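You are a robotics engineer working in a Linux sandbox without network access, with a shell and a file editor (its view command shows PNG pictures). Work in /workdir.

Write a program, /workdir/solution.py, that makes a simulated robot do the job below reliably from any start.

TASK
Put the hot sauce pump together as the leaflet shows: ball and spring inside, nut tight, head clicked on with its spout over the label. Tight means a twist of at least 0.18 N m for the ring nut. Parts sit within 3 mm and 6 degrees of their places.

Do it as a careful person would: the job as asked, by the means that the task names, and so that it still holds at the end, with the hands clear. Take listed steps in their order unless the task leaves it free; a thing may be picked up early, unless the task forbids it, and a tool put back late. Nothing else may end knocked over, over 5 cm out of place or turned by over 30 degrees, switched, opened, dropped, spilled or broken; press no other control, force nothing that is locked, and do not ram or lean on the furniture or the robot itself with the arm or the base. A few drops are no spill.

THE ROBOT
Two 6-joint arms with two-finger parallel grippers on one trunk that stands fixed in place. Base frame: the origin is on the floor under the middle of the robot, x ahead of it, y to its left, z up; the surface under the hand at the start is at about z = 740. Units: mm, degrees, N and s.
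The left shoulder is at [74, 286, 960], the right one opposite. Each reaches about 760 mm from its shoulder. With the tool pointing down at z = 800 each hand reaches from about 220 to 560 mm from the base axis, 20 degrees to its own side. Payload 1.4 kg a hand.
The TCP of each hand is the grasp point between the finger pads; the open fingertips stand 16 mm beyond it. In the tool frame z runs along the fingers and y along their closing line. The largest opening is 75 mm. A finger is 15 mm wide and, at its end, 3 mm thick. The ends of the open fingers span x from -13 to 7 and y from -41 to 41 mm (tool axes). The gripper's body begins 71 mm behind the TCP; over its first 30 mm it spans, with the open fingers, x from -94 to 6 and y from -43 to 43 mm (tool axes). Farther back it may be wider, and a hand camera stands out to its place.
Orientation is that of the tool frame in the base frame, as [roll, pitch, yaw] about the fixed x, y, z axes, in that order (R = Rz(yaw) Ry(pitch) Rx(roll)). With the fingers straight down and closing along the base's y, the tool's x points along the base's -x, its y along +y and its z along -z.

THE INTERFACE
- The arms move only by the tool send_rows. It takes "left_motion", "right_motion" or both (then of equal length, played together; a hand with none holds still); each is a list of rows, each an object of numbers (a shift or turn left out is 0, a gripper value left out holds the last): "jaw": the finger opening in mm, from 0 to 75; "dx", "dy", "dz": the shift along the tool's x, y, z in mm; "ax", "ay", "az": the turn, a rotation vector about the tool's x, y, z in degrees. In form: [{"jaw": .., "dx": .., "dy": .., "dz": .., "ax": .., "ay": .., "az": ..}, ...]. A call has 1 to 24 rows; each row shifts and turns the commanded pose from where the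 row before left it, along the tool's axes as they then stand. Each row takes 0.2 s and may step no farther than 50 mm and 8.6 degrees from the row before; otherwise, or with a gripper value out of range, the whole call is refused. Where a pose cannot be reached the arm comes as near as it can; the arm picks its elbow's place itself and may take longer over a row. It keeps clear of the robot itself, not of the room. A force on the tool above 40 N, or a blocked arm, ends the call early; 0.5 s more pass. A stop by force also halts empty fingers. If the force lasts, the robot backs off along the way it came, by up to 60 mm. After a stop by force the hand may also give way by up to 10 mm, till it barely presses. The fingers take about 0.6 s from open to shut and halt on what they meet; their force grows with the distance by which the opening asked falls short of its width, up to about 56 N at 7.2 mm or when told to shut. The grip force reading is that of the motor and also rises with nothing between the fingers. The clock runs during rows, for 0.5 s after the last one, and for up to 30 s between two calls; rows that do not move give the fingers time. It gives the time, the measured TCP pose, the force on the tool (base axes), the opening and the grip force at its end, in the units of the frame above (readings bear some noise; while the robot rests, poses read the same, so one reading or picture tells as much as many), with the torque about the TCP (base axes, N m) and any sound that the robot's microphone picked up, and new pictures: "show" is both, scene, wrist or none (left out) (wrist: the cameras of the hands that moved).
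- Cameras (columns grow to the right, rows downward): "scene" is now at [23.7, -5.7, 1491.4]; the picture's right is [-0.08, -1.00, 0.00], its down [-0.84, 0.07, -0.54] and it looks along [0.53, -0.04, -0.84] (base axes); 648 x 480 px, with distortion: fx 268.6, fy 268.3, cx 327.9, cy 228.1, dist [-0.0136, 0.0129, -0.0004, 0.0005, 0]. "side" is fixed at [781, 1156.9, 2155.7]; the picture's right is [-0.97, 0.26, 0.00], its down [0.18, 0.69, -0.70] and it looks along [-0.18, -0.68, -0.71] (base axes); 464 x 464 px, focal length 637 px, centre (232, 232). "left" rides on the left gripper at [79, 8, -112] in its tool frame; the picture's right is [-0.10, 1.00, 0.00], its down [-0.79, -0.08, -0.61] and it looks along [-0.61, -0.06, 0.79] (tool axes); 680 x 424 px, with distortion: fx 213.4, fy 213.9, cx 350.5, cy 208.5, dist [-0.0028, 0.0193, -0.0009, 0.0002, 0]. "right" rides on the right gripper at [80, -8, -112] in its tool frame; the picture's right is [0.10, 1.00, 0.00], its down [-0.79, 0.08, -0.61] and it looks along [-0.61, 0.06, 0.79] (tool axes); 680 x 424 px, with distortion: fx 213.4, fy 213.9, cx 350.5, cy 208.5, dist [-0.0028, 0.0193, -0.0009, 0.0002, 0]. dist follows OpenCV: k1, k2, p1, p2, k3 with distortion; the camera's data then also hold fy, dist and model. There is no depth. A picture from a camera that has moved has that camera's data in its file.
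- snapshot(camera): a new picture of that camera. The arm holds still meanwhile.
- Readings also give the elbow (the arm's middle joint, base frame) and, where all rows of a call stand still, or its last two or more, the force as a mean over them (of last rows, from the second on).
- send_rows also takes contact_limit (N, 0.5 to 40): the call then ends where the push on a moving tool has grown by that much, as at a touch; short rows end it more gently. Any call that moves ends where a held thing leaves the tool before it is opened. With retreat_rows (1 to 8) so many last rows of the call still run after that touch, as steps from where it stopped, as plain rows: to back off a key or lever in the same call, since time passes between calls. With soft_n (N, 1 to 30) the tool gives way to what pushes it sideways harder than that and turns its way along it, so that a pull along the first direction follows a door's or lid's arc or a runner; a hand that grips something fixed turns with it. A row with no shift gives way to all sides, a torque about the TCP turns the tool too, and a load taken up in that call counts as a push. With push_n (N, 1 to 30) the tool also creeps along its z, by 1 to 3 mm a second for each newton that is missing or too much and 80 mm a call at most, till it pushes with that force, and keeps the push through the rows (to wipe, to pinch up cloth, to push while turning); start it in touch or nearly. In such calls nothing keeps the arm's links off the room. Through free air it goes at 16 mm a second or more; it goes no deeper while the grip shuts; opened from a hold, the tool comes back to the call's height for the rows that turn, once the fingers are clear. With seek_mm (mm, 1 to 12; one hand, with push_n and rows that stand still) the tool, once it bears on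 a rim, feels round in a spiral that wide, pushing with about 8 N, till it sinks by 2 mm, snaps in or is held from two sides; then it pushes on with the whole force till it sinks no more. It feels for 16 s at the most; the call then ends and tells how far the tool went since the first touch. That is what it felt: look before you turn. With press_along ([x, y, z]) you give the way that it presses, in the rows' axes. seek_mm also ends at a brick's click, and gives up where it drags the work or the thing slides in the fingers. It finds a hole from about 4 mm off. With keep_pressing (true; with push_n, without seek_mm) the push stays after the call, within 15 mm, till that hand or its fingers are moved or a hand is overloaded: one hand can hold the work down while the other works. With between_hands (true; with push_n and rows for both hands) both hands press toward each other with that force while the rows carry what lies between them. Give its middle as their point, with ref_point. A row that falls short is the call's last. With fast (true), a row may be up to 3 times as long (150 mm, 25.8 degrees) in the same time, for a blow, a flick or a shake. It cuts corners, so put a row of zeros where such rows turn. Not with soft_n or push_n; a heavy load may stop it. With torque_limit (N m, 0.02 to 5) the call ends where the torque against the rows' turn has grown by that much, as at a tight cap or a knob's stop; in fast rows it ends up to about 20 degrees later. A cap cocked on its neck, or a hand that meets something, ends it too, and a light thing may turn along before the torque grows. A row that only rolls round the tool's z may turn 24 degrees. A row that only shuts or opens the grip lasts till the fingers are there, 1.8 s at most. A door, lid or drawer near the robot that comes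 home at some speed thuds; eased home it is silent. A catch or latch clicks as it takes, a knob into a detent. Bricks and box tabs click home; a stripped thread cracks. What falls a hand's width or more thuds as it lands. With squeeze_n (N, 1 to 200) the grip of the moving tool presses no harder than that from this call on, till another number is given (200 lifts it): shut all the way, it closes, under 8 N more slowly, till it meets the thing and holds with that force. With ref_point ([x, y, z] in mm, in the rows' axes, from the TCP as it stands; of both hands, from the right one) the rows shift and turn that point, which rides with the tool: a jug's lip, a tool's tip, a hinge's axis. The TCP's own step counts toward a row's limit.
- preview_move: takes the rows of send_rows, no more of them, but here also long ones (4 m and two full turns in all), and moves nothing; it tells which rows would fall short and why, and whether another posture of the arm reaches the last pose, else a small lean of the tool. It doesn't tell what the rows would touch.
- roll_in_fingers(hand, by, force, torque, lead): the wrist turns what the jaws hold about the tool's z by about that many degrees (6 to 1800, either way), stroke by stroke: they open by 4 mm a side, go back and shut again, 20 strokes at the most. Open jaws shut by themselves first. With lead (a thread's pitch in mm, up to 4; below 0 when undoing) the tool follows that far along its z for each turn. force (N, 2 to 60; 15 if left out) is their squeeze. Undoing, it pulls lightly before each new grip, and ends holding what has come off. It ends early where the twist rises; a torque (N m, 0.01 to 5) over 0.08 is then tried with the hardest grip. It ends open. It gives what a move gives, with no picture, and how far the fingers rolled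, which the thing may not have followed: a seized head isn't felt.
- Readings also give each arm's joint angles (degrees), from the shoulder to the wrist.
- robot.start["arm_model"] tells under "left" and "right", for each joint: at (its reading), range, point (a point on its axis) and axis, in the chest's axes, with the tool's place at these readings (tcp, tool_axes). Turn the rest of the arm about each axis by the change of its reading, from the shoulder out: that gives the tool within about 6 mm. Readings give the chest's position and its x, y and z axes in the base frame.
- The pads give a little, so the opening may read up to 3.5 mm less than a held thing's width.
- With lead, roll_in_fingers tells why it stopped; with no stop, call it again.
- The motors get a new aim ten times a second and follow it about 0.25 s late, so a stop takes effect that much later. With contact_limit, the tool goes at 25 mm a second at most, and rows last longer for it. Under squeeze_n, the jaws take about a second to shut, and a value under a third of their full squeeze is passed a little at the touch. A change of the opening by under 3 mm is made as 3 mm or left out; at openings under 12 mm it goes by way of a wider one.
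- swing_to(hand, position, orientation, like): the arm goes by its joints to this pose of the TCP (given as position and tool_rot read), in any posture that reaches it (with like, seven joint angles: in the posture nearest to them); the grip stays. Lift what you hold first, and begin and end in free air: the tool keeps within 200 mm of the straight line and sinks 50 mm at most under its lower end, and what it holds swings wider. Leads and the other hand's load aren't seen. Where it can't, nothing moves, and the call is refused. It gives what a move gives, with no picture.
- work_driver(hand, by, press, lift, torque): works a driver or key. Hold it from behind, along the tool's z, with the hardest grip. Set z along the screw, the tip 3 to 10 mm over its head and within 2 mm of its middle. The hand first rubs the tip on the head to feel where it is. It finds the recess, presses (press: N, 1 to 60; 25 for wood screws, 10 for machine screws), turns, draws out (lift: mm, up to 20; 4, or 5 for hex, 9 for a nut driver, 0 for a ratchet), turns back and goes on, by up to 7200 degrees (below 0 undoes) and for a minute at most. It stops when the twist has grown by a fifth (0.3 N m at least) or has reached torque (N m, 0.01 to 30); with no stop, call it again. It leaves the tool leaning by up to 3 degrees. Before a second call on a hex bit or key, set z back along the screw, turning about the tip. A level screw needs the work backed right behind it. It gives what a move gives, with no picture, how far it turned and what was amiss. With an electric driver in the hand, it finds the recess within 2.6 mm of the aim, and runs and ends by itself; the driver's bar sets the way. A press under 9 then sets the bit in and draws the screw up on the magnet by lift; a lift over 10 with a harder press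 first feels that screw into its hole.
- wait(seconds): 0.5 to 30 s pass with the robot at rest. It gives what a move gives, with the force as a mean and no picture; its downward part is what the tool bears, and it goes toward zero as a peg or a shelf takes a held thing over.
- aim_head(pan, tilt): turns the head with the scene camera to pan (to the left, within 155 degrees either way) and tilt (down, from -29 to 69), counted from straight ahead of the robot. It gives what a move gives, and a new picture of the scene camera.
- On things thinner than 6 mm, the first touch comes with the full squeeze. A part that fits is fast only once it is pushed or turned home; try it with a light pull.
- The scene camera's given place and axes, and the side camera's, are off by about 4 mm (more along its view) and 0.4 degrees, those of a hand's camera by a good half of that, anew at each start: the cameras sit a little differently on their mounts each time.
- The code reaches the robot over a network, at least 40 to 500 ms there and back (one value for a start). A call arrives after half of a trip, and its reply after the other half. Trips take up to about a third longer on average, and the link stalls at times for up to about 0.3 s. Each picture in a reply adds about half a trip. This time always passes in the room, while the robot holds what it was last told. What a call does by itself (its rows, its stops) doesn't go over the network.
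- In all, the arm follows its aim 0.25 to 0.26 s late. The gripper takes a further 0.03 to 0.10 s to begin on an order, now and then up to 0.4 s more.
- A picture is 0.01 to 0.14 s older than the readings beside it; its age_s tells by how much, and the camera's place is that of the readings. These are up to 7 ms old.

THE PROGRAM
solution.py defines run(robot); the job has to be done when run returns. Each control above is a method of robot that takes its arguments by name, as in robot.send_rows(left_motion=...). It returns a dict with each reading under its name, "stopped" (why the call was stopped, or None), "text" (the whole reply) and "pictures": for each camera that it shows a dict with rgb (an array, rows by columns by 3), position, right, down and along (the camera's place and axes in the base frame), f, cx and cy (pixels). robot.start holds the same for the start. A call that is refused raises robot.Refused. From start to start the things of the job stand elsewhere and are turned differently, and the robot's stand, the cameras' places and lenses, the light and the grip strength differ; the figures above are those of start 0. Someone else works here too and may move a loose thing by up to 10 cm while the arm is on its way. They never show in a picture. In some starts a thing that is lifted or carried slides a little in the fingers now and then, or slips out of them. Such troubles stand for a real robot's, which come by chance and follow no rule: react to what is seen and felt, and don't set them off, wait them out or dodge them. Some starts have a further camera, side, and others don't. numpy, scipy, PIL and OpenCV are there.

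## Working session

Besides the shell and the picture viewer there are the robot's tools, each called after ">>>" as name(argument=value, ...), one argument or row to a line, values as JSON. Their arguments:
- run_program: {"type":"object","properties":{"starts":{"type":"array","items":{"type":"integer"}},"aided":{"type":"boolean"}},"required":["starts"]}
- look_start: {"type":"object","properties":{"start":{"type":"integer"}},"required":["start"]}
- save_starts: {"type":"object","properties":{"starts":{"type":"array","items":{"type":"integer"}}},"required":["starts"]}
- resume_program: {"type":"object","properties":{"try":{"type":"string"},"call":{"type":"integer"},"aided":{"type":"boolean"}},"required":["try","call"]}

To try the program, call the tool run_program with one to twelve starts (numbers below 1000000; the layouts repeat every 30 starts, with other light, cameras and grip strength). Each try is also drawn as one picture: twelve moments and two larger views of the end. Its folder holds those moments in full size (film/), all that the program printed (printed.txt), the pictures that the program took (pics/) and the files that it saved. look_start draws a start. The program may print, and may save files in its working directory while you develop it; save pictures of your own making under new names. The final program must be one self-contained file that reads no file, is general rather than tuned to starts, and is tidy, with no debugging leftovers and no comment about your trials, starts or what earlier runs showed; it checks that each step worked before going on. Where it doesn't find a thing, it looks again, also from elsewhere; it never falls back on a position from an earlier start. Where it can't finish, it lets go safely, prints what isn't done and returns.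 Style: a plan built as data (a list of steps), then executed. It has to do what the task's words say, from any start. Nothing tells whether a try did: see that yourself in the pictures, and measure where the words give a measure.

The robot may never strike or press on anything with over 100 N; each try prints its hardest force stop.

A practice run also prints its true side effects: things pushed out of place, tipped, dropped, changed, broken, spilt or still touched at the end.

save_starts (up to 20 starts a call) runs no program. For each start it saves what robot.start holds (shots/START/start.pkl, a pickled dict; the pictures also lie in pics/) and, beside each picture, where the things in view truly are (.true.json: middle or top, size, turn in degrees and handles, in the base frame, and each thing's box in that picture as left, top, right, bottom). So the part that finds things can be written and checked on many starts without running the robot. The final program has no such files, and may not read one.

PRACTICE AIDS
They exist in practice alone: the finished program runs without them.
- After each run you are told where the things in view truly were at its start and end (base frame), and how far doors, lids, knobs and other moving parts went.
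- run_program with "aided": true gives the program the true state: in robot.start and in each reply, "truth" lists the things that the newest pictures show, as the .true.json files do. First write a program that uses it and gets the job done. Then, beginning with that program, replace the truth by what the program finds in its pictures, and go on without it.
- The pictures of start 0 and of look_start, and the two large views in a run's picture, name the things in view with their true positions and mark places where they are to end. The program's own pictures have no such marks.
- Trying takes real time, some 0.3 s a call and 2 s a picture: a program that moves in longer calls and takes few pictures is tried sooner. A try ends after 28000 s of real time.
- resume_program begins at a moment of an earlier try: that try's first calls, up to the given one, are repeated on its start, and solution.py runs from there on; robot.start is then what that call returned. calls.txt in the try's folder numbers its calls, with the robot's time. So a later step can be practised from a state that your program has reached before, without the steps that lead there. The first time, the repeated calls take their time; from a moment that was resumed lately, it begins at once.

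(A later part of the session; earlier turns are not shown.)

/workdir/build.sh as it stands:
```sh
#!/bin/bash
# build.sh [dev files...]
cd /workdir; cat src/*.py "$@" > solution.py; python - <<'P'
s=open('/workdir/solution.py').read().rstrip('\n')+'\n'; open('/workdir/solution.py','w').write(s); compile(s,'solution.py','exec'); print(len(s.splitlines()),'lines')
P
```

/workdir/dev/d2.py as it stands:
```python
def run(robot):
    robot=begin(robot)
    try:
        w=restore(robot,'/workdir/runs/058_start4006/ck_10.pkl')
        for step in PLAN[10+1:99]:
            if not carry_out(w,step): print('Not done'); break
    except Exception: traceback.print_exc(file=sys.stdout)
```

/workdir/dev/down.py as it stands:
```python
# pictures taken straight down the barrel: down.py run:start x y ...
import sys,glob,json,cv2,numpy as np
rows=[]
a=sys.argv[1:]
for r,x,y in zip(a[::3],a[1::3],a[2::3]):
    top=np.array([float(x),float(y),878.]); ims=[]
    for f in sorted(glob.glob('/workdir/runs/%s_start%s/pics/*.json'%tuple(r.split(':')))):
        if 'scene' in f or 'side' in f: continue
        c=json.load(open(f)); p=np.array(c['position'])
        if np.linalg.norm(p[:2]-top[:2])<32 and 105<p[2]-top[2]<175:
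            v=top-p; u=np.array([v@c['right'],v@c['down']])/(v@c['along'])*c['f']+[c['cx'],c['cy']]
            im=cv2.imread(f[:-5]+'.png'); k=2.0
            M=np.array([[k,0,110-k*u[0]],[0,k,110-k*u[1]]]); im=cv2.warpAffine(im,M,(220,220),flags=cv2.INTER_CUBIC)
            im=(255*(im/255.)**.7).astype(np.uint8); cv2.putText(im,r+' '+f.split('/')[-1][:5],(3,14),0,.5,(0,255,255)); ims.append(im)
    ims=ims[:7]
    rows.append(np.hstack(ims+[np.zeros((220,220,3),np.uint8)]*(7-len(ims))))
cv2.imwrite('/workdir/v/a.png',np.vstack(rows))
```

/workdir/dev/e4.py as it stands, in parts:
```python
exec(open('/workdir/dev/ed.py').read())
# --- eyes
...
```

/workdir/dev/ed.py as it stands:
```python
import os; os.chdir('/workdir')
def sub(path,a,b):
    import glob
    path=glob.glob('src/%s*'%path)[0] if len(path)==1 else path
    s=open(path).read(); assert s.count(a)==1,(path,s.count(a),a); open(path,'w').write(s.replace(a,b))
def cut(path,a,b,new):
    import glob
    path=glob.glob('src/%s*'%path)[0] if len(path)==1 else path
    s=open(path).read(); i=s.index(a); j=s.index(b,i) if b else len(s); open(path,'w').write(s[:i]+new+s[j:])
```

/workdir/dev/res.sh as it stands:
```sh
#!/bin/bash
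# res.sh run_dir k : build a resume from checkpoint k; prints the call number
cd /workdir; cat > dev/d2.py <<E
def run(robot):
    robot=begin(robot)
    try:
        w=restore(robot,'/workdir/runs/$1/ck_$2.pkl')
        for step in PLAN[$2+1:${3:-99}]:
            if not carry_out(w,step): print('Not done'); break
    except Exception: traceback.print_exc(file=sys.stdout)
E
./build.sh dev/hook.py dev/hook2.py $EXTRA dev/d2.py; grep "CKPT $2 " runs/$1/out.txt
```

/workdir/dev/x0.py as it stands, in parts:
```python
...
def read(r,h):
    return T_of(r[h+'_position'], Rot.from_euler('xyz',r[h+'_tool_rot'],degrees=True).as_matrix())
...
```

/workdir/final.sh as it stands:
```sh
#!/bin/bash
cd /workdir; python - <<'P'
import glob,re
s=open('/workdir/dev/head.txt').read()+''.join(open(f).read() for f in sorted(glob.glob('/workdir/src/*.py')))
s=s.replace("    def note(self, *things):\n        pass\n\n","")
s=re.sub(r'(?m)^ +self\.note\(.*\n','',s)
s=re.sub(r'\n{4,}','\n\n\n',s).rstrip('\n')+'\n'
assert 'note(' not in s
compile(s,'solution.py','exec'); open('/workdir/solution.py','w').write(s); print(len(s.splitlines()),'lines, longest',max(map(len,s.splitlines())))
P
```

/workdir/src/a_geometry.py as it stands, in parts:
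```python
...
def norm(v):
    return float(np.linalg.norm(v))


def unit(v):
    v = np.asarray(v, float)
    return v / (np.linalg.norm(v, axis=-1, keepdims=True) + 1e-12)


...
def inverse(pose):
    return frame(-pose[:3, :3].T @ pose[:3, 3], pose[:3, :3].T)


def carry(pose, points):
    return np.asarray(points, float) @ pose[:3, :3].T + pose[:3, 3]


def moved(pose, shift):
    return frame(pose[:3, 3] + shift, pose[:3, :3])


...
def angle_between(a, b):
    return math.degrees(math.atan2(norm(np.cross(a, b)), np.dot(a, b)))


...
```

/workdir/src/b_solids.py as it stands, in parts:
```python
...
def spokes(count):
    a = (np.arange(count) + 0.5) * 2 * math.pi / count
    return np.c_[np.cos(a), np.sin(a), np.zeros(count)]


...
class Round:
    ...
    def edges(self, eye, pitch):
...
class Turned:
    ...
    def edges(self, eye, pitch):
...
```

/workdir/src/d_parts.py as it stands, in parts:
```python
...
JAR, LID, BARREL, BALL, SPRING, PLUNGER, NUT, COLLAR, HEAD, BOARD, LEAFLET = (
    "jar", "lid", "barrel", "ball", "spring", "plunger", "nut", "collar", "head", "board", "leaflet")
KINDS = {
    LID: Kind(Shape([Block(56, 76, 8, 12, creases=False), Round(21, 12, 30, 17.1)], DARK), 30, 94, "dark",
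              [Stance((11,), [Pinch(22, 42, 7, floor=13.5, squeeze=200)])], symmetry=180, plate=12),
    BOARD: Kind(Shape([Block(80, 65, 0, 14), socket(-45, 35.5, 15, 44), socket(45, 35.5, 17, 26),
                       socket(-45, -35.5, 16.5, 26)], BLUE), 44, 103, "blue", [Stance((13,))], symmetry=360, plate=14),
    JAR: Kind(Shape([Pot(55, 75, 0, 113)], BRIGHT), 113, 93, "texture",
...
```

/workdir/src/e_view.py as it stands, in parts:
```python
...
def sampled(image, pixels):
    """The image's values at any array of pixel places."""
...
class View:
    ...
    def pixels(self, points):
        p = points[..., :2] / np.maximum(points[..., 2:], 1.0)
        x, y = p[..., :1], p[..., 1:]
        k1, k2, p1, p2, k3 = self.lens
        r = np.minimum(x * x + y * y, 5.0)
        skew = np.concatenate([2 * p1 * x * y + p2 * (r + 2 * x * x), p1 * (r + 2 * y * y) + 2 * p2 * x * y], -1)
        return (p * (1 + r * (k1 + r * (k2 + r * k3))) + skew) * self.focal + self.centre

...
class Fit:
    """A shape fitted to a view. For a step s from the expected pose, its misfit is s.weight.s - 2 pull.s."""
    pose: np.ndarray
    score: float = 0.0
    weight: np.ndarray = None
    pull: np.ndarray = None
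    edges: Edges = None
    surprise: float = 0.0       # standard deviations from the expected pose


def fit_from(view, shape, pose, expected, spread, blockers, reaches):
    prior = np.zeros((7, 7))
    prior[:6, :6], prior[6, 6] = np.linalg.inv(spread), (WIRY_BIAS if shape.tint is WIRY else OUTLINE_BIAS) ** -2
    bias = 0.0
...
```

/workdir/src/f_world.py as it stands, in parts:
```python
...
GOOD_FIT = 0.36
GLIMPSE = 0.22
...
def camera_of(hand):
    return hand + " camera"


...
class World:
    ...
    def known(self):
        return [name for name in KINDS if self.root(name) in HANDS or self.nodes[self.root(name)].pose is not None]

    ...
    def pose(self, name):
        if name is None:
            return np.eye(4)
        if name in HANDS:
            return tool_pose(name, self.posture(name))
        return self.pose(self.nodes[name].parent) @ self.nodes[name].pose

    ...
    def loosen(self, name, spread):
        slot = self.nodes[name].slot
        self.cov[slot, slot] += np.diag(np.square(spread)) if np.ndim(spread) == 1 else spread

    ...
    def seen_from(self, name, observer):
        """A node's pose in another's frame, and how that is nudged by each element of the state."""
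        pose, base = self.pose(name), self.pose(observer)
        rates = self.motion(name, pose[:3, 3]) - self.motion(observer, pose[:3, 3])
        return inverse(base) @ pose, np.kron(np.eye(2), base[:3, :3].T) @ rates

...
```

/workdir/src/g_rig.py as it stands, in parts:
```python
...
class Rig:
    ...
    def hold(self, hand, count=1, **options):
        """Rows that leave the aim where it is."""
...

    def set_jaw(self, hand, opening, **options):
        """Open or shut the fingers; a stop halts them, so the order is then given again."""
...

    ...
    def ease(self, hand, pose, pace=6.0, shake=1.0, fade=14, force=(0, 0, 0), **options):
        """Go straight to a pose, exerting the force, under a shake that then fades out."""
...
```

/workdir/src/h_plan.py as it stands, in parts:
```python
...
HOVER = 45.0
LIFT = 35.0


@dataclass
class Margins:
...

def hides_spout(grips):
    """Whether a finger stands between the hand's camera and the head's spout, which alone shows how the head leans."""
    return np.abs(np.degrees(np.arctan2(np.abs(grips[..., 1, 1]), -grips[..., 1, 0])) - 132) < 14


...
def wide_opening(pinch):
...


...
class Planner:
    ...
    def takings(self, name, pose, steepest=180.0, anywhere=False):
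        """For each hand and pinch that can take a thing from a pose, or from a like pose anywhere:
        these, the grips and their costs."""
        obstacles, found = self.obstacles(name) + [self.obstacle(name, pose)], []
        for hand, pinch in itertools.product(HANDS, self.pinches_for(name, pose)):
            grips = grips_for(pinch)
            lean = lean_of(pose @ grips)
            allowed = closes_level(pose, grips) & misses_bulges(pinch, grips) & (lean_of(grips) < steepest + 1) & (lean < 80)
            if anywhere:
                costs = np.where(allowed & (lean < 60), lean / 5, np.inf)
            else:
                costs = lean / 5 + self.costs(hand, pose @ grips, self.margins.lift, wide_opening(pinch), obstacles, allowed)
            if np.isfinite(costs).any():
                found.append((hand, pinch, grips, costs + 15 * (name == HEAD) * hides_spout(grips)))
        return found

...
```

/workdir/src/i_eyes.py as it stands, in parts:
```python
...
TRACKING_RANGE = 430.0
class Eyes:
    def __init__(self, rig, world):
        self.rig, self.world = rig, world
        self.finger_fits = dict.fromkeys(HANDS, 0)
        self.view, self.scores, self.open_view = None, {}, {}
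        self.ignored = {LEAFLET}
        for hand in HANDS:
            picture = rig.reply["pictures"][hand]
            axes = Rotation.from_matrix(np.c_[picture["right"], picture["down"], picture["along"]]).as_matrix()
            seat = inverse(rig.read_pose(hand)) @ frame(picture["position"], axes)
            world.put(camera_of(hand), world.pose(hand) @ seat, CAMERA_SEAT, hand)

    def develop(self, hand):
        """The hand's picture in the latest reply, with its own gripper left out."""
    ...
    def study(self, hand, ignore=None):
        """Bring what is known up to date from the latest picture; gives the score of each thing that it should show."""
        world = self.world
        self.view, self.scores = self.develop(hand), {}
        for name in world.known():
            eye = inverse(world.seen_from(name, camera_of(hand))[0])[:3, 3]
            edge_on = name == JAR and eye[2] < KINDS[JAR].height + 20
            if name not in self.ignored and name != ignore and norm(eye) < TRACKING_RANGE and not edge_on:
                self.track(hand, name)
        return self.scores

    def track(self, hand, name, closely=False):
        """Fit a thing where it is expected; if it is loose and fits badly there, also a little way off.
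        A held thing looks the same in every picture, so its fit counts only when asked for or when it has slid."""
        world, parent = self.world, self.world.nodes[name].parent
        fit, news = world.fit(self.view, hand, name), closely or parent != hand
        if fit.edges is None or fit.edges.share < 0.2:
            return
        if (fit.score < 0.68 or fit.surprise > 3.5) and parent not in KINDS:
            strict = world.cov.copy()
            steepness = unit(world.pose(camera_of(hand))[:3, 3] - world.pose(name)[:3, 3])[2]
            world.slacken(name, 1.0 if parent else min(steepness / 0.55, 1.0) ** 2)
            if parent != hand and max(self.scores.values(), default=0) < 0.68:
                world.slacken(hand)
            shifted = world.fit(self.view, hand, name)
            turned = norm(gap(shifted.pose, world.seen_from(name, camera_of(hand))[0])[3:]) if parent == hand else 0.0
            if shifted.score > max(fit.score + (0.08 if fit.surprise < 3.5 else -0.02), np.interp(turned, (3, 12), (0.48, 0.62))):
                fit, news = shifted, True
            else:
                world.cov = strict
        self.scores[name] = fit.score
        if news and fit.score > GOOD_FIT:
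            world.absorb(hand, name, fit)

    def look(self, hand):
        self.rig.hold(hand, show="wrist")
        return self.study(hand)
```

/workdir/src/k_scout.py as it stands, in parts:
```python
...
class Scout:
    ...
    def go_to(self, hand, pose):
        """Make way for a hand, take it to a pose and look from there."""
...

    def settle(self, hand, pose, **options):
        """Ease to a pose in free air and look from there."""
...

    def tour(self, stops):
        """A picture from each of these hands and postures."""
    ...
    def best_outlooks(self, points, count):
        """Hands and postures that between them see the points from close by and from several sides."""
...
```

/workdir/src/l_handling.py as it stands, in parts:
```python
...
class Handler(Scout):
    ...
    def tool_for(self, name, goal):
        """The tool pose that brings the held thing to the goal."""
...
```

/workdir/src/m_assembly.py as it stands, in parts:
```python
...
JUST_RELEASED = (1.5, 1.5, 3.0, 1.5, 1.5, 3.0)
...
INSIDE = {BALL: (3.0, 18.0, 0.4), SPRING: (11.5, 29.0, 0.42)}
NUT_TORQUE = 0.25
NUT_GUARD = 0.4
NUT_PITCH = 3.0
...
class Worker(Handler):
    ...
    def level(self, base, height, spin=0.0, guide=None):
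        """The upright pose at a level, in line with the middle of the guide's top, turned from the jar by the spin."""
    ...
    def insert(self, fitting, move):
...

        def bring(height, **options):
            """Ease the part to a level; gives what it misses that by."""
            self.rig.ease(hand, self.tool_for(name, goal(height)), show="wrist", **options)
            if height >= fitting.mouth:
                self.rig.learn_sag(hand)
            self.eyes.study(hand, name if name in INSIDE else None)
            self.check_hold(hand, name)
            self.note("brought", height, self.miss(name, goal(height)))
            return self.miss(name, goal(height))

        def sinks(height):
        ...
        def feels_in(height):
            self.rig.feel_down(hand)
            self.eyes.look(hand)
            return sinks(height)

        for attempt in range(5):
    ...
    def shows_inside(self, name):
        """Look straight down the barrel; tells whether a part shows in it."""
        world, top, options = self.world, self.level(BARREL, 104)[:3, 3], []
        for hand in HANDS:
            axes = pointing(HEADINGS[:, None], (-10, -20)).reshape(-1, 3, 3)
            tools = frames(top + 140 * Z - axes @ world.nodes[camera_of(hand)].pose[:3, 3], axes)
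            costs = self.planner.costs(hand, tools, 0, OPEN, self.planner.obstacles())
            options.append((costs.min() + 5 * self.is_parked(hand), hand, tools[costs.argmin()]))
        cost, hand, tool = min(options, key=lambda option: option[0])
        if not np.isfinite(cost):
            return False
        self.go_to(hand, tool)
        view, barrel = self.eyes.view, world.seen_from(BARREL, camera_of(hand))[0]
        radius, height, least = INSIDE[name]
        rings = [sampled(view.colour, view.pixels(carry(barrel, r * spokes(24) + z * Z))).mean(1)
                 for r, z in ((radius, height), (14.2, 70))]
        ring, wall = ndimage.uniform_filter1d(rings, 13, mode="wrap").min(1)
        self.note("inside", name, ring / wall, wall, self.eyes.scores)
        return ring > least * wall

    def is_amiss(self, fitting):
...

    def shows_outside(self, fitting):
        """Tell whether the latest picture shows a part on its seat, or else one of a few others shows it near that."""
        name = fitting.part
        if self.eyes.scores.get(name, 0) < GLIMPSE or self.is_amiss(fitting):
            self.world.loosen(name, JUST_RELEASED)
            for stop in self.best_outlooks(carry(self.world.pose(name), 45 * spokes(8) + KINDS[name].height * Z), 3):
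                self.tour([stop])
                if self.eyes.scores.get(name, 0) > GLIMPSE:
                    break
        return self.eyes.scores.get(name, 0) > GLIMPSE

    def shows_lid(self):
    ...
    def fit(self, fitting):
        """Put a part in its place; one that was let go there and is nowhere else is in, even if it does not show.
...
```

View /workdir/v/a.png

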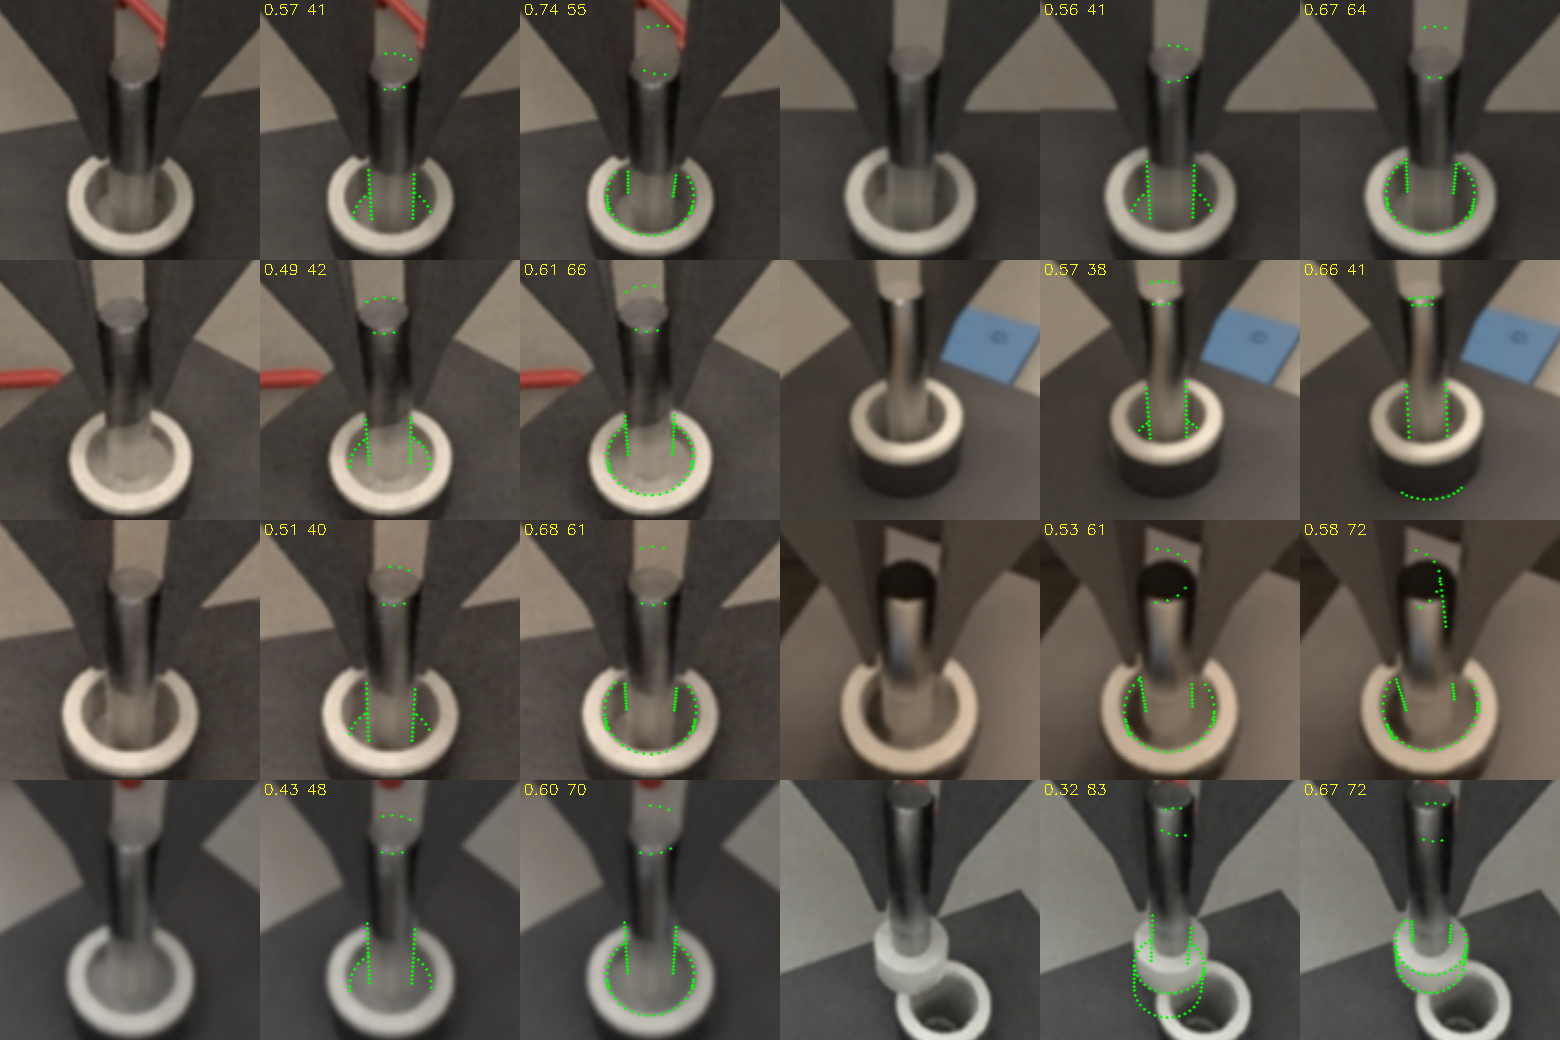

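```bash
cd /workdir && python - <<'P'
exec(open('/workdir/dev/ed.py').read())
sub('e','''    surprise: float = 0.0       # standard deviations from the expected pose
''','''    surprise: float = 0.0       # standard deviations from the expected pose

    def support(self):
        """How much of the picture's edges it explains; a few points bunched together can score well by chance."""
        return self.score and self.score * len(np.unique(np.round(self.edges.pixels / 2.5), axis=0))
''')
sub('i','''            if shifted.score > max(fit.score + (0.08 if fit.surprise < 3.5 else -0.02), np.interp(turned, (3, 12), (0.48, 0.62))):
''','''            least = max(fit.score + (0.08 if fit.surprise < 3.5 else -0.02), np.interp(turned, (3, 12), (0.48, 0.62)))
            if shifted.score > least and (parent != hand or shifted.support() > 0.8 * fit.support()):
''')
sub('i','''        self.view, self.scores, self.open_view = None, {}, {}
''','''        self.hand, self.view, self.scores, self.open_view = None, None, {}, {}
''')
sub('i','''        self.view, self.scores = self.develop(hand), {}
        for name in world.known():
            eye = inverse(world.seen_from(name, camera_of(hand))[0])[:3, 3]
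            edge_on = name == JAR and eye[2] < KINDS[JAR].height + 20
            if name not in self.ignored and name != ignore and norm(eye) < TRACKING_RANGE and not edge_on:
                self.track(hand, name)
        return self.scores
''','''        self.hand, self.view, self.scores = hand, self.develop(hand), {}
        for name in world.known():
            if name not in self.ignored and name != ignore and self.has_fair_view(name):
                self.track(hand, name)
        return self.scores

    def has_fair_view(self, name):
        """Whether the latest picture is from near enough, shows the jar not edge on, and the plunger not down its barrel."""
        eye = inverse(self.world.seen_from(name, camera_of(self.hand))[0])[:3, 3]
        over_top = eye - KINDS[name].height * Z
        edge_on = name == JAR and over_top[2] < 20
        end_on = name == PLUNGER and self.world.nodes[name].parent == BARREL and angle_between(over_top, Z) < END_ON
        return norm(eye) < TRACKING_RANGE and not edge_on and not end_on

    def brightness(self, name, radius, height):
        """How bright the latest picture is, all round a ring about a thing's axis."""
        ring = carry(self.world.seen_from(name, camera_of(self.hand))[0], radius * spokes(24) + height * Z)
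        return sampled(self.view.colour, self.view.pixels(ring)).mean(1)
''')
sub('h','''def hides_spout(grips):
    """Whether a finger stands between the hand's camera and the head's spout, which alone shows how the head leans."""
    return np.abs(np.degrees(np.arctan2(np.abs(grips[..., 1, 1]), -grips[..., 1, 0])) - 132) < 14
''','''def hides_lean(name, grips):
    """Whether the hand's camera cannot tell how a thing leans: a finger hides the head's spout, or the plunger is end on."""
    if name == HEAD:
        return np.abs(np.degrees(np.arctan2(np.abs(grips[..., 1, 1]), -grips[..., 1, 0])) - 132) < 14
    return (name == PLUNGER) & (grips[..., 2, :3] @ TOWARD_CAMERA > math.cos(math.radians(END_ON)))
''')
sub('h','''15 * (name == HEAD) * hides_spout(grips)''','''15 * hides_lean(name, grips)''')
sub('h','''LIFT = 35.0
''','''LIFT = 35.0
TOWARD_CAMERA = unit(np.array([80.0, 0.0, -112.0]))
END_ON = 22.0
''')
sub('m','''NUT_TORQUE = 0.25
''','''# The least score with which a part counts as seen on its seat: what lies there without it fits fairly well too.
ON_SEAT = {BARREL: 0.58, PLUNGER: GOOD_FIT, NUT: GLIMPSE, COLLAR: 0.45, HEAD: GLIMPSE}
NUT_TORQUE = 0.25
''')
sub('m','''            self.eyes.study(hand, name if name in INSIDE else None)
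''','''            hidden = name in INSIDE or (name == PLUNGER and height < fitting.mouth)
            self.eyes.study(hand, name if hidden else None)
''')
sub('m','''            self.eyes.look(hand)
            return sinks(height)
''','''            self.eyes.look(hand, name if name == PLUNGER else None)
            return sinks(height)
''')
sub('i','''    def look(self, hand):
        self.rig.hold(hand, show="wrist")
        return self.study(hand)
''','''    def look(self, hand, ignore=None):
        self.rig.hold(hand, show="wrist")
        return self.study(hand, ignore)
''')
sub('m','''        view, barrel = self.eyes.view, world.seen_from(BARREL, camera_of(hand))[0]
        radius, height, least = INSIDE[name]
        rings = [sampled(view.colour, view.pixels(carry(barrel, r * spokes(24) + z * Z))).mean(1)
                 for r, z in ((radius, height), (14.2, 70))]
''','''        radius, height, least = INSIDE[name]
        rings = [self.eyes.brightness(BARREL, radius, height), self.eyes.brightness(BARREL, 14.2, 70)]
''')
sub('m','''    def shows_outside(self, fitting):
        """Tell whether the latest picture shows a part on its seat, or else one of a few others shows it near that."""
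        name = fitting.part
        if self.eyes.scores.get(name, 0) < GLIMPSE or self.is_amiss(fitting):
            self.world.loosen(name, JUST_RELEASED)
            for stop in self.best_outlooks(carry(self.world.pose(name), 45 * spokes(8) + KINDS[name].height * Z), 3):
                self.tour([stop])
                if self.eyes.scores.get(name, 0) > GLIMPSE:
                    break
        return self.eyes.scores.get(name, 0) > GLIMPSE
''','''    def is_pictured(self, name):
        """Tell whether the latest picture shows a part near its seat; the dark nut has to hide the barrel's pale flange."""
        flange, plate = np.median([self.eyes.brightness(BARREL, 17.3, 104), self.eyes.brightness(LID, 45, 12)], axis=1)
        return self.eyes.scores.get(name, 0) > ON_SEAT[name] and (name != NUT or flange < 1.6 * plate)

    def shows_outside(self, fitting):
        """Tell whether the latest picture shows a part on its seat, or else one of a few others shows it near that."""
        name = fitting.part
        if not self.is_pictured(name) or self.is_amiss(fitting):
            self.world.loosen(name, JUST_RELEASED)
            for stop in self.best_outlooks(carry(self.world.pose(name), 45 * spokes(8) + KINDS[name].height * Z), 4):
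                self.tour([stop])
                if self.is_pictured(name):
                    break
        return self.is_pictured(name)
''')
P
grep -n "eyes.look\|\.look(" src/*.py; grep -n "def unit" -A3 src/a_geometry.py; grep -n "def angle_between" -A3 src/a_geometry.py; grep -n "hides_spout" src/*.py dev/*.py; ./final.sh; python dev/lint.py
```

```text
src/m_assembly.py:105:            self.eyes.look(hand, name if name == PLUNGER else None)
22:def unit(v):
23-    v = np.asarray(v, float)
24-    return v / (np.linalg.norm(v, axis=-1, keepdims=True) + 1e-12)
25-
73:def angle_between(a, b):
74-    return math.degrees(math.atan2(norm(np.cross(a, b)), np.dot(a, b)))
75-
76-
2766 lines, longest 129
local edges {'eye'}
local depth {'eye'}
local floors {'free'}
```

```bash
cd /workdir && python - <<'P'
exec(open('/workdir/dev/ed.py').read())
sub('m','''            hidden = name in INSIDE or (name == PLUNGER and height < fitting.mouth)
            self.eyes.study(hand, name if hidden else None)
''','''            self.eyes.study(hand, hidden(height))
''')
sub('m','''self.eyes.look(hand, name if name == PLUNGER else None)''','''self.eyes.look(hand, hidden(height))''')
sub('m','''        def bring(height, **options):
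''','''        def hidden(height):
            """The held part, if its outline is lost in the barrel at this level."""
            return name if name in INSIDE or (name == PLUNGER and height < fitting.mouth) else None

        def bring(height, **options):
''')
sub('i','''def look(self, hand, ignore=None):''','''def look(self, hand, ignore):''')
sub('h','''unit(np.array([80.0, 0.0, -112.0]))''','''unit((80, 0, -112))''')
P
cat > dev/x7.py <<'P'
_ins=Worker.insert; DONE=set()
def _ins2(self,fitting,move):
    n=fitting.part
    if n in (PLUNGER,NUT,COLLAR) and n not in DONE:
        DONE.add(n); print('>>>> deliberately dropping',n,'beside its place')
        self.go_to(move.hand,self.tool_for(n,self.level(fitting.base,fitting.mouth+20)))
        off=self.world.pose(LID)[:3,0]*(85 if self.world.pose(LID)[0,0]>0 else -85)
        self.settle(move.hand,moved(self.tool_for(n,self.level(fitting.base,fitting.mouth+20)),off))
        self.settle(move.hand,moved(self.tool_for(n,self.level(fitting.base,fitting.mouth-30)),off))
        self.rig.set_jaw(move.hand,wide_opening(move.pinch))
        self.settle(move.hand,moved(self.tool_for(n,self.level(fitting.base,fitting.mouth+20)),off))
        self.settle(move.hand,self.tool_for(n,self.level(fitting.base,fitting.mouth+20))) if 0 else self.rig.ease(move.hand,self.tool_for(n,self.level(fitting.base,fitting.mouth+20)))
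        return
    return _ins(self,fitting,move)
Worker.insert=_ins2
P
grep -H "CKPT 5 " runs/058_*/out.txt; EXTRA=dev/x7.py bash dev/res.sh 058_start4024 5
```

```text
runs/058_start3007/out.txt:CKPT 5 call 269
runs/058_start4001/out.txt:CKPT 5 call 218
runs/058_start4006/out.txt:CKPT 5 call 224
runs/058_start4013/out.txt:CKPT 5 call 168
runs/058_start4016/out.txt:CKPT 5 call 247
runs/058_start4024/out.txt:CKPT 5 call 153
2911 lines
CKPT 5 call 153
```

>>> resume_program(
  try="058_start4024",
  call=153,
  aided=true,
)

```text
start 4024: the program ran to its end; ended at 1754 s after 372 calls; force stops 0; side effects: none; picture: runs/062_start4024/film.png
truly, at the start (base frame, mm): steel sauce jar middle [346.0, -123.0, 796.0], turned 90.0 degrees; pump lid middle [429.0, 75.0, 755.0], turned -80.0 degrees; pump barrel middle [603.0, 16.0, 792.0], turned 9.0 degrees; valve ball middle [354.0, -239.0, 747.0], turned 27.0 degrees; pump spring middle [592.0, -144.0, 760.0], turned 52.0 degrees; pump plunger middle [399.0, -29.0, 780.0], turned 169.0 degrees; portion collar middle [506.0, -52.0, 747.0], turned -179.0 degrees; ring nut middle [423.0, -511.0, 750.0], turned 74.0 degrees; spout head middle [583.0, 296.0, 754.0], turned 8.0 degrees; drying board middle [470.0, -280.0, 762.0], turned -90.0 degrees; red tape gun middle [329.0, 809.0, 769.0], turned 10.0 degrees
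truly, at the end (base frame, mm): steel sauce jar middle [346.0, -123.0, 796.0], turned 90.0 degrees; pump lid middle [346.0, -123.0, 860.0], turned -91.0 degrees; pump barrel middle [345.0, -123.0, 826.0], turned -74.0 degrees; pump spring middle [345.0, -123.0, 825.0], turned 65.0 degrees; pump plunger middle [345.0, -123.0, 885.0], turned 143.0 degrees; portion collar middle [345.0, -123.0, 889.0], turned -128.0 degrees; ring nut middle [346.0, -123.0, 871.0], turned 165.0 degrees; spout head middle [388.0, -123.0, 926.0], turned 89.0 degrees; drying board middle [470.0, -280.0, 762.0], turned -90.0 degrees
```

```bash
cd /workdir; sed -E 's/([0-9]\.[0-9][0-9])[0-9]+/\1/g' runs/062_start4024/out.txt | grep -E "=====|>>>>|TROUBLE|EXC|confirm|TRUTH|relay|s\] fit|best|SOUND|STOPPED|after set|Not done|spout" | cut -c1-200 | head -80
```

```text
===== put the plunger into the barrel
  [0 523s] fit plunger right 16.53 9.99
>>>> deliberately dropping plunger beside its place
  !! TROUBLE the right arm cannot reach that far @ travel < go_to < _ins2 < install < fit
   after set_down plunger [253, -3] z[740, 821] yaw160.0 tilt0
  [21 581s] fit plunger right 16.27 9.99
  [42 647s] confirm plunger True 0.55 [-0.01  0.11  0.5   0.75  0.23 -0.04]
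  TRUTH plunger [345, -123] z[845, 926] yaw146.0 tilt0 | jar [346, -123] z[740, 853] yaw90.0 tilt0 cpu 9
===== set the ring nut on the neck
  [42 647s] fit nut right 17.03 9.99
  !! TROUBLE the nut is not where it was @ give_lost < expect < close_on < pick < install
  [57 691s] best nut (450 -411 740 m0.91 s0.67)
  [57 691s] fit nut right 17.10 9.99
>>>> deliberately dropping nut beside its place
   SOUND ['heard: thud']
  [92 810s] confirm nut False 0.22 [-0.37  0.08  0.    0.03 -0.04  0.  ]
  !! TROUBLE the nut does not show at its place @ confirm < fit < carry_out < carry_out < run
  [107 863s] best nut (330 -219 740 m0.81 s0.67)
  [107 863s] fit nut right 22.34 10.0
  [130 948s] confirm nut True 0.30 [ 0.2   0.59  0.    0.01 -0.   -0.  ]
  TRUTH nut [346, -123] z[870, 891] yaw175.0 tilt0 | jar [346, -123] z[740, 853] yaw90.0 tilt0 | plunger [346, -123] z[845, 926] yaw145.0 tilt0 cpu 30
===== tighten the ring nut
   STOPPED roll_in_fingers the twist at the wrist rose to the torque asked for
   STOPPED roll_in_fingers the twist at the wrist rose to the torque asked for
  TRUTH jar [346, -123] z[740, 853] yaw90.0 tilt0 | nut [346, -123] z[861, 882] yaw165.0 tilt0 cpu 5
===== see that the lid has stayed down
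  TRUTH jar [346, -123] z[740, 853] yaw90.0 tilt0 cpu 2
===== put the portion collar over the rod
  [223 1261s] fit collar right 24.72 0.0
>>>> deliberately dropping collar beside its place
   SOUND ['heard: thud']
  [260 1384s] confirm collar False 0.19 [-0.26 -0.24  0.   -0.08  0.03  0.  ]
  !! TROUBLE the collar does not show at its place @ confirm < fit < carry_out < carry_out < run
  [271 1418s] best collar (362 -220 739 m0.67 s0.75)
  [271 1418s] fit collar right 26.09 10.0
  [294 1499s] confirm collar True 0.75 [-0.33 -0.25  5.01 -3.13 -0.52 -0.01]
  TRUTH collar [346, -123] z[882, 896] yaw-129.0 tilt0 | jar [346, -123] z[740, 853] yaw90.0 tilt0 | plunger [346, -123] z[845, 926] yaw142.0 tilt0 cpu 12
===== click the head on
  [294 1499s] relay head left 36.90 [280.  30.] 0.0
   after set_down head [308, 65] z[740, 769] yaw150.0 tilt0
  [314 1561s] fit head right 17.36 10.0
   SOUND ['heard: snap']
  TRUTH head [388, -123] z[911, 941] yaw89.0 tilt1 | jar [346, -123] z[740, 853] yaw90.0 tilt0 | plunger [345, -123] z[845, 926] yaw143.0 tilt0 cpu 11
===== turn the spout over the label
  [370 1748s] spout [ 0.07 -0.4   0.    1.6   0.33  0.12] 68.31
  TRUTH head [388, -123] z[911, 941] yaw89.0 tilt1 | jar [346, -123] z[740, 853] yaw90.0 tilt0 | plunger [345, -123] z[845, 926] yaw143.0 tilt0 cpu 3
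===== take the hands away
  TRUTH lid [346, -123] z[845, 875] yaw-91.0 tilt0
```

```bash
cd /workdir && ./final.sh && python dev/lint.py; mkdir -p bak/19 && cp -r src solution.py bak/19/ && md5sum solution.py && wc solution.py && grep -n -i -E "truth|hook|pickle|open\(" solution.py | head -20
```

```text
2769 lines, longest 129
local edges {'eye'}
local depth {'eye'}
local floors {'free'}
285786c59feb16adc6490f0cf173e378  solution.py
  2769  16174 136186 solution.py
```

>>> run_program(
  starts=[3021,3024,3025,3026,3028,3050],
  aided=false,
)

```text
start 3021: the program ran to its end; ended at 1398 s after 440 calls; force stops 0; side effects: none; picture: runs/063_start3021/film.png
truly, at the start (base frame, mm): steel sauce jar middle [573.0, 64.0, 796.0], turned -10.0 degrees; pump lid middle [553.0, 256.0, 755.0], turned -120.0 degrees; pump barrel middle [562.0, -56.0, 792.0], turned -89.0 degrees; valve ball middle [335.0, -67.0, 747.0], turned 76.0 degrees; pump spring middle [471.0, -331.0, 760.0], turned 40.0 degrees; pump plunger middle [376.0, -200.0, 780.0], turned -45.0 degrees; portion collar middle [383.0, 136.0, 747.0], turned -4.0 degrees; ring nut middle [288.0, -311.0, 750.0], turned 162.0 degrees; spout head middle [399.0, 398.0, 754.0], turned -85.0 degrees; drying board middle [470.0, -130.0, 762.0], turned -90.0 degrees
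truly, at the end (base frame, mm): steel sauce jar middle [327.0, 58.0, 796.0], turned -2.0 degrees; pump lid middle [327.0, 58.0, 860.0], turned 178.0 degrees; pump barrel middle [327.0, 58.0, 826.0], turned -60.0 degrees; pump spring middle [326.0, 56.0, 825.0], turned 143.0 degrees; pump plunger middle [326.0, 58.0, 885.0], turned 12.0 degrees; portion collar middle [326.0, 58.0, 889.0], turned -17.0 degrees; ring nut middle [327.0, 58.0, 872.0], turned -68.0 degrees; spout head middle [324.0, 15.0, 926.0], turned -3.0 degrees
bring the jar within reach: the jar is not where it was
The pump is together.

start 3024: the program ran to its end; ended at 1381 s after 442 calls; force stops 0; side effects: none; picture: runs/063_start3024/film.png
truly, at the start (base frame, mm): steel sauce jar middle [572.0, -94.0, 796.0], turned -19.0 degrees; pump lid middle [459.0, 95.0, 755.0], turned -85.0 degrees; pump barrel middle [347.0, -264.0, 806.0], turned 56.0 degrees; valve ball middle [337.0, -334.0, 747.0], turned 55.0 degrees; pump spring middle [578.0, -347.0, 760.0], turned -128.0 degrees; pump plunger middle [434.0, -356.0, 750.0], turned 15.0 degrees; portion collar middle [612.0, 213.0, 747.0], turned -19.0 degrees; ring nut middle [428.0, -421.0, 750.0], turned -85.0 degrees; spout head middle [465.0, 237.0, 754.0], turned 140.0 degrees; drying board middle [392.0, -204.0, 762.0], turned -99.0 degrees; red tape gun middle [329.0, 809.0, 769.0], turned 10.0 degrees
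truly, at the end (base frame, mm): steel sauce jar middle [307.0, 54.0, 796.0], turned -19.0 degrees; pump lid middle [307.0, 54.0, 860.0], turned 161.0 degrees; portion collar middle [306.0, 54.0, 889.0], turned -55.0 degrees; ring nut middle [307.0, 54.0, 871.0], turned -15.0 degrees; spout head middle [292.0, 13.0, 926.0], turned -19.0 degrees; drying board middle [392.0, -204.0, 762.0], turned -99.0 degrees
The pump is together.

start 3025: the program ran to its end; ended at 1513 s after 483 calls; force stops 0; side effects: none; picture: runs/063_start3025/film.png
truly, at the start (base frame, mm): steel sauce jar middle [481.0, 117.0, 796.0], turned 99.0 degrees; pump lid middle [682.0, 163.0, 755.0], turned -138.0 degrees; pump barrel middle [539.0, -290.0, 792.0], turned 170.0 degrees; valve ball middle [507.0, -16.0, 747.0], turned -18.0 degrees; pump spring middle [698.0, 22.0, 760.0], turned -33.0 degrees; pump plunger middle [542.0, -219.0, 780.0], turned 146.0 degrees; portion collar middle [449.0, 241.0, 747.0], turned -96.0 degrees; ring nut middle [467.0, -97.0, 750.0], turned 67.0 degrees; spout head middle [656.0, 382.0, 754.0], turned 132.0 degrees
truly, at the end (base frame, mm): steel sauce jar middle [396.0, 124.0, 796.0], turned 98.0 degrees; pump lid middle [397.0, 124.0, 860.0], turned -82.0 degrees; pump barrel middle [396.0, 125.0, 826.0], turned -162.0 degrees; pump spring middle [396.0, 124.0, 825.0], turned -13.0 degrees; pump plunger middle [397.0, 125.0, 885.0], turned 173.0 degrees; portion collar middle [397.0, 125.0, 889.0], turned -40.0 degrees; ring nut middle [397.0, 124.0, 871.0], turned 73.0 degrees; spout head middle [439.0, 130.0, 926.0], turned 97.0 degrees
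The pump is together.

start 3026: the program ran to its end; ended at 1233 s after 398 calls; force stops 0; side effects: none; picture: runs/063_start3026/film.png
truly, at the start (base frame, mm): steel sauce jar middle [585.0, 15.0, 796.0], turned 70.0 degrees; pump lid middle [317.0, 107.0, 755.0], turned -114.0 degrees; pump barrel middle [480.0, -458.0, 792.0], turned 15.0 degrees; valve ball middle [598.0, -215.0, 747.0], turned -10.0 degrees; pump spring middle [585.0, -257.0, 760.0], turned -161.0 degrees; pump plunger middle [432.0, -271.0, 794.0], turned 0.0 degrees; portion collar middle [319.0, -116.0, 747.0], turned 41.0 degrees; ring nut middle [244.0, -314.0, 750.0], turned 157.0 degrees; spout head middle [449.0, 302.0, 754.0], turned 36.0 degrees; drying board middle [463.0, -261.0, 762.0], turned -86.0 degrees
truly, at the end (base frame, mm): steel sauce jar middle [326.0, -56.0, 796.0], turned 72.0 degrees; pump lid middle [326.0, -57.0, 860.0], turned -108.0 degrees; pump plunger middle [325.0, -57.0, 885.0], turned 38.0 degrees; portion collar middle [326.0, -57.0, 889.0], turned 67.0 degrees; ring nut middle [326.0, -57.0, 871.0], turned 145.0 degrees; spout head middle [366.0, -70.0, 926.0], turned 71.0 degrees; drying board middle [463.0, -261.0, 762.0], turned -86.0 degrees
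bring the jar within reach: the lid is not where it was
The pump is together.

start 3028: the program ran to its end; ended at 1416 s after 457 calls; force stops 0; side effects: none; picture: runs/063_start3028/film.png
truly, at the start (base frame, mm): steel sauce jar middle [520.0, -145.0, 796.0], turned -95.0 degrees; pump lid middle [503.0, 11.0, 755.0], turned 79.0 degrees; pump barrel middle [516.0, -541.0, 792.0], turned 145.0 degrees; valve ball middle [337.0, -170.0, 747.0], turned -32.0 degrees; pump spring middle [454.0, -326.0, 774.0], turned -40.0 degrees; pump plunger middle [550.0, -436.0, 780.0], turned -6.0 degrees; portion collar middle [522.0, 168.0, 747.0], turned 70.0 degrees; ring nut middle [248.0, -265.0, 750.0], turned 123.0 degrees; spout head middle [398.0, 194.0, 754.0], turned 87.0 degrees; drying board middle [470.0, -318.0, 762.0], turned -95.0 degrees
truly, at the end (base frame, mm): steel sauce jar middle [302.0, -43.0, 796.0], turned -95.0 degrees; pump lid middle [302.0, -43.0, 860.0], turned 85.0 degrees; pump barrel middle [301.0, -43.0, 826.0], turned -142.0 degrees; pump spring middle [302.0, -44.0, 825.0], turned 8.0 degrees; pump plunger middle [301.0, -42.0, 885.0], turned 58.0 degrees; portion collar middle [301.0, -42.0, 889.0], turned 28.0 degrees; ring nut middle [302.0, -43.0, 871.0], turned 90.0 degrees; spout head middle [258.0, -38.0, 925.0], turned -96.0 degrees; drying board middle [470.0, -318.0, 762.0], turned -95.0 degrees
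click the head on: the left arm stopped: stopped in row 10 (left hand): the held thing left the tool; the commanded pose is now the measured one
The pump is together.

start 3050: the program ran to its end; ended at 1396 s after 454 calls; force stops 0; side effects: none; picture: runs/063_start3050/film.png
truly, at the start (base frame, mm): steel sauce jar middle [584.0, 60.0, 796.0], turned 46.0 degrees; pump lid middle [478.0, 280.0, 755.0], turned -78.0 degrees; pump barrel middle [417.0, -25.0, 792.0], turned -5.0 degrees; valve ball middle [401.0, -106.0, 747.0], turned 136.0 degrees; pump spring middle [423.0, -268.0, 760.0], turned 147.0 degrees; pump plunger middle [629.0, -195.0, 780.0], turned 26.0 degrees; portion collar middle [435.0, 102.0, 747.0], turned 42.0 degrees; ring nut middle [580.0, -340.0, 750.0], turned -124.0 degrees; spout head middle [695.0, 237.0, 754.0], turned 15.0 degrees
truly, at the end (base frame, mm): steel sauce jar middle [316.0, 46.0, 796.0], turned 46.0 degrees; pump lid middle [316.0, 46.0, 860.0], turned -134.0 degrees; pump barrel middle [315.0, 46.0, 826.0], turned 15.0 degrees; pump spring middle [315.0, 45.0, 825.0], turned -143.0 degrees; pump plunger middle [316.0, 46.0, 885.0], turned 61.0 degrees; portion collar middle [316.0, 46.0, 889.0], turned -79.0 degrees; ring nut middle [316.0, 46.0, 871.0], turned -77.0 degrees; spout head middle [346.0, 16.0, 926.0], turned 46.0 degrees
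set the ring nut on the neck: the nut is not where it was
The pump is together.
```

```bash
cd /workdir && python dev/down.py 063:3021 327 58 063:3024 307 54 063:3025 396 124 063:3026 326 -56 063:3028 302 -43 063:3050 316 46
```

```text
(no output)
```

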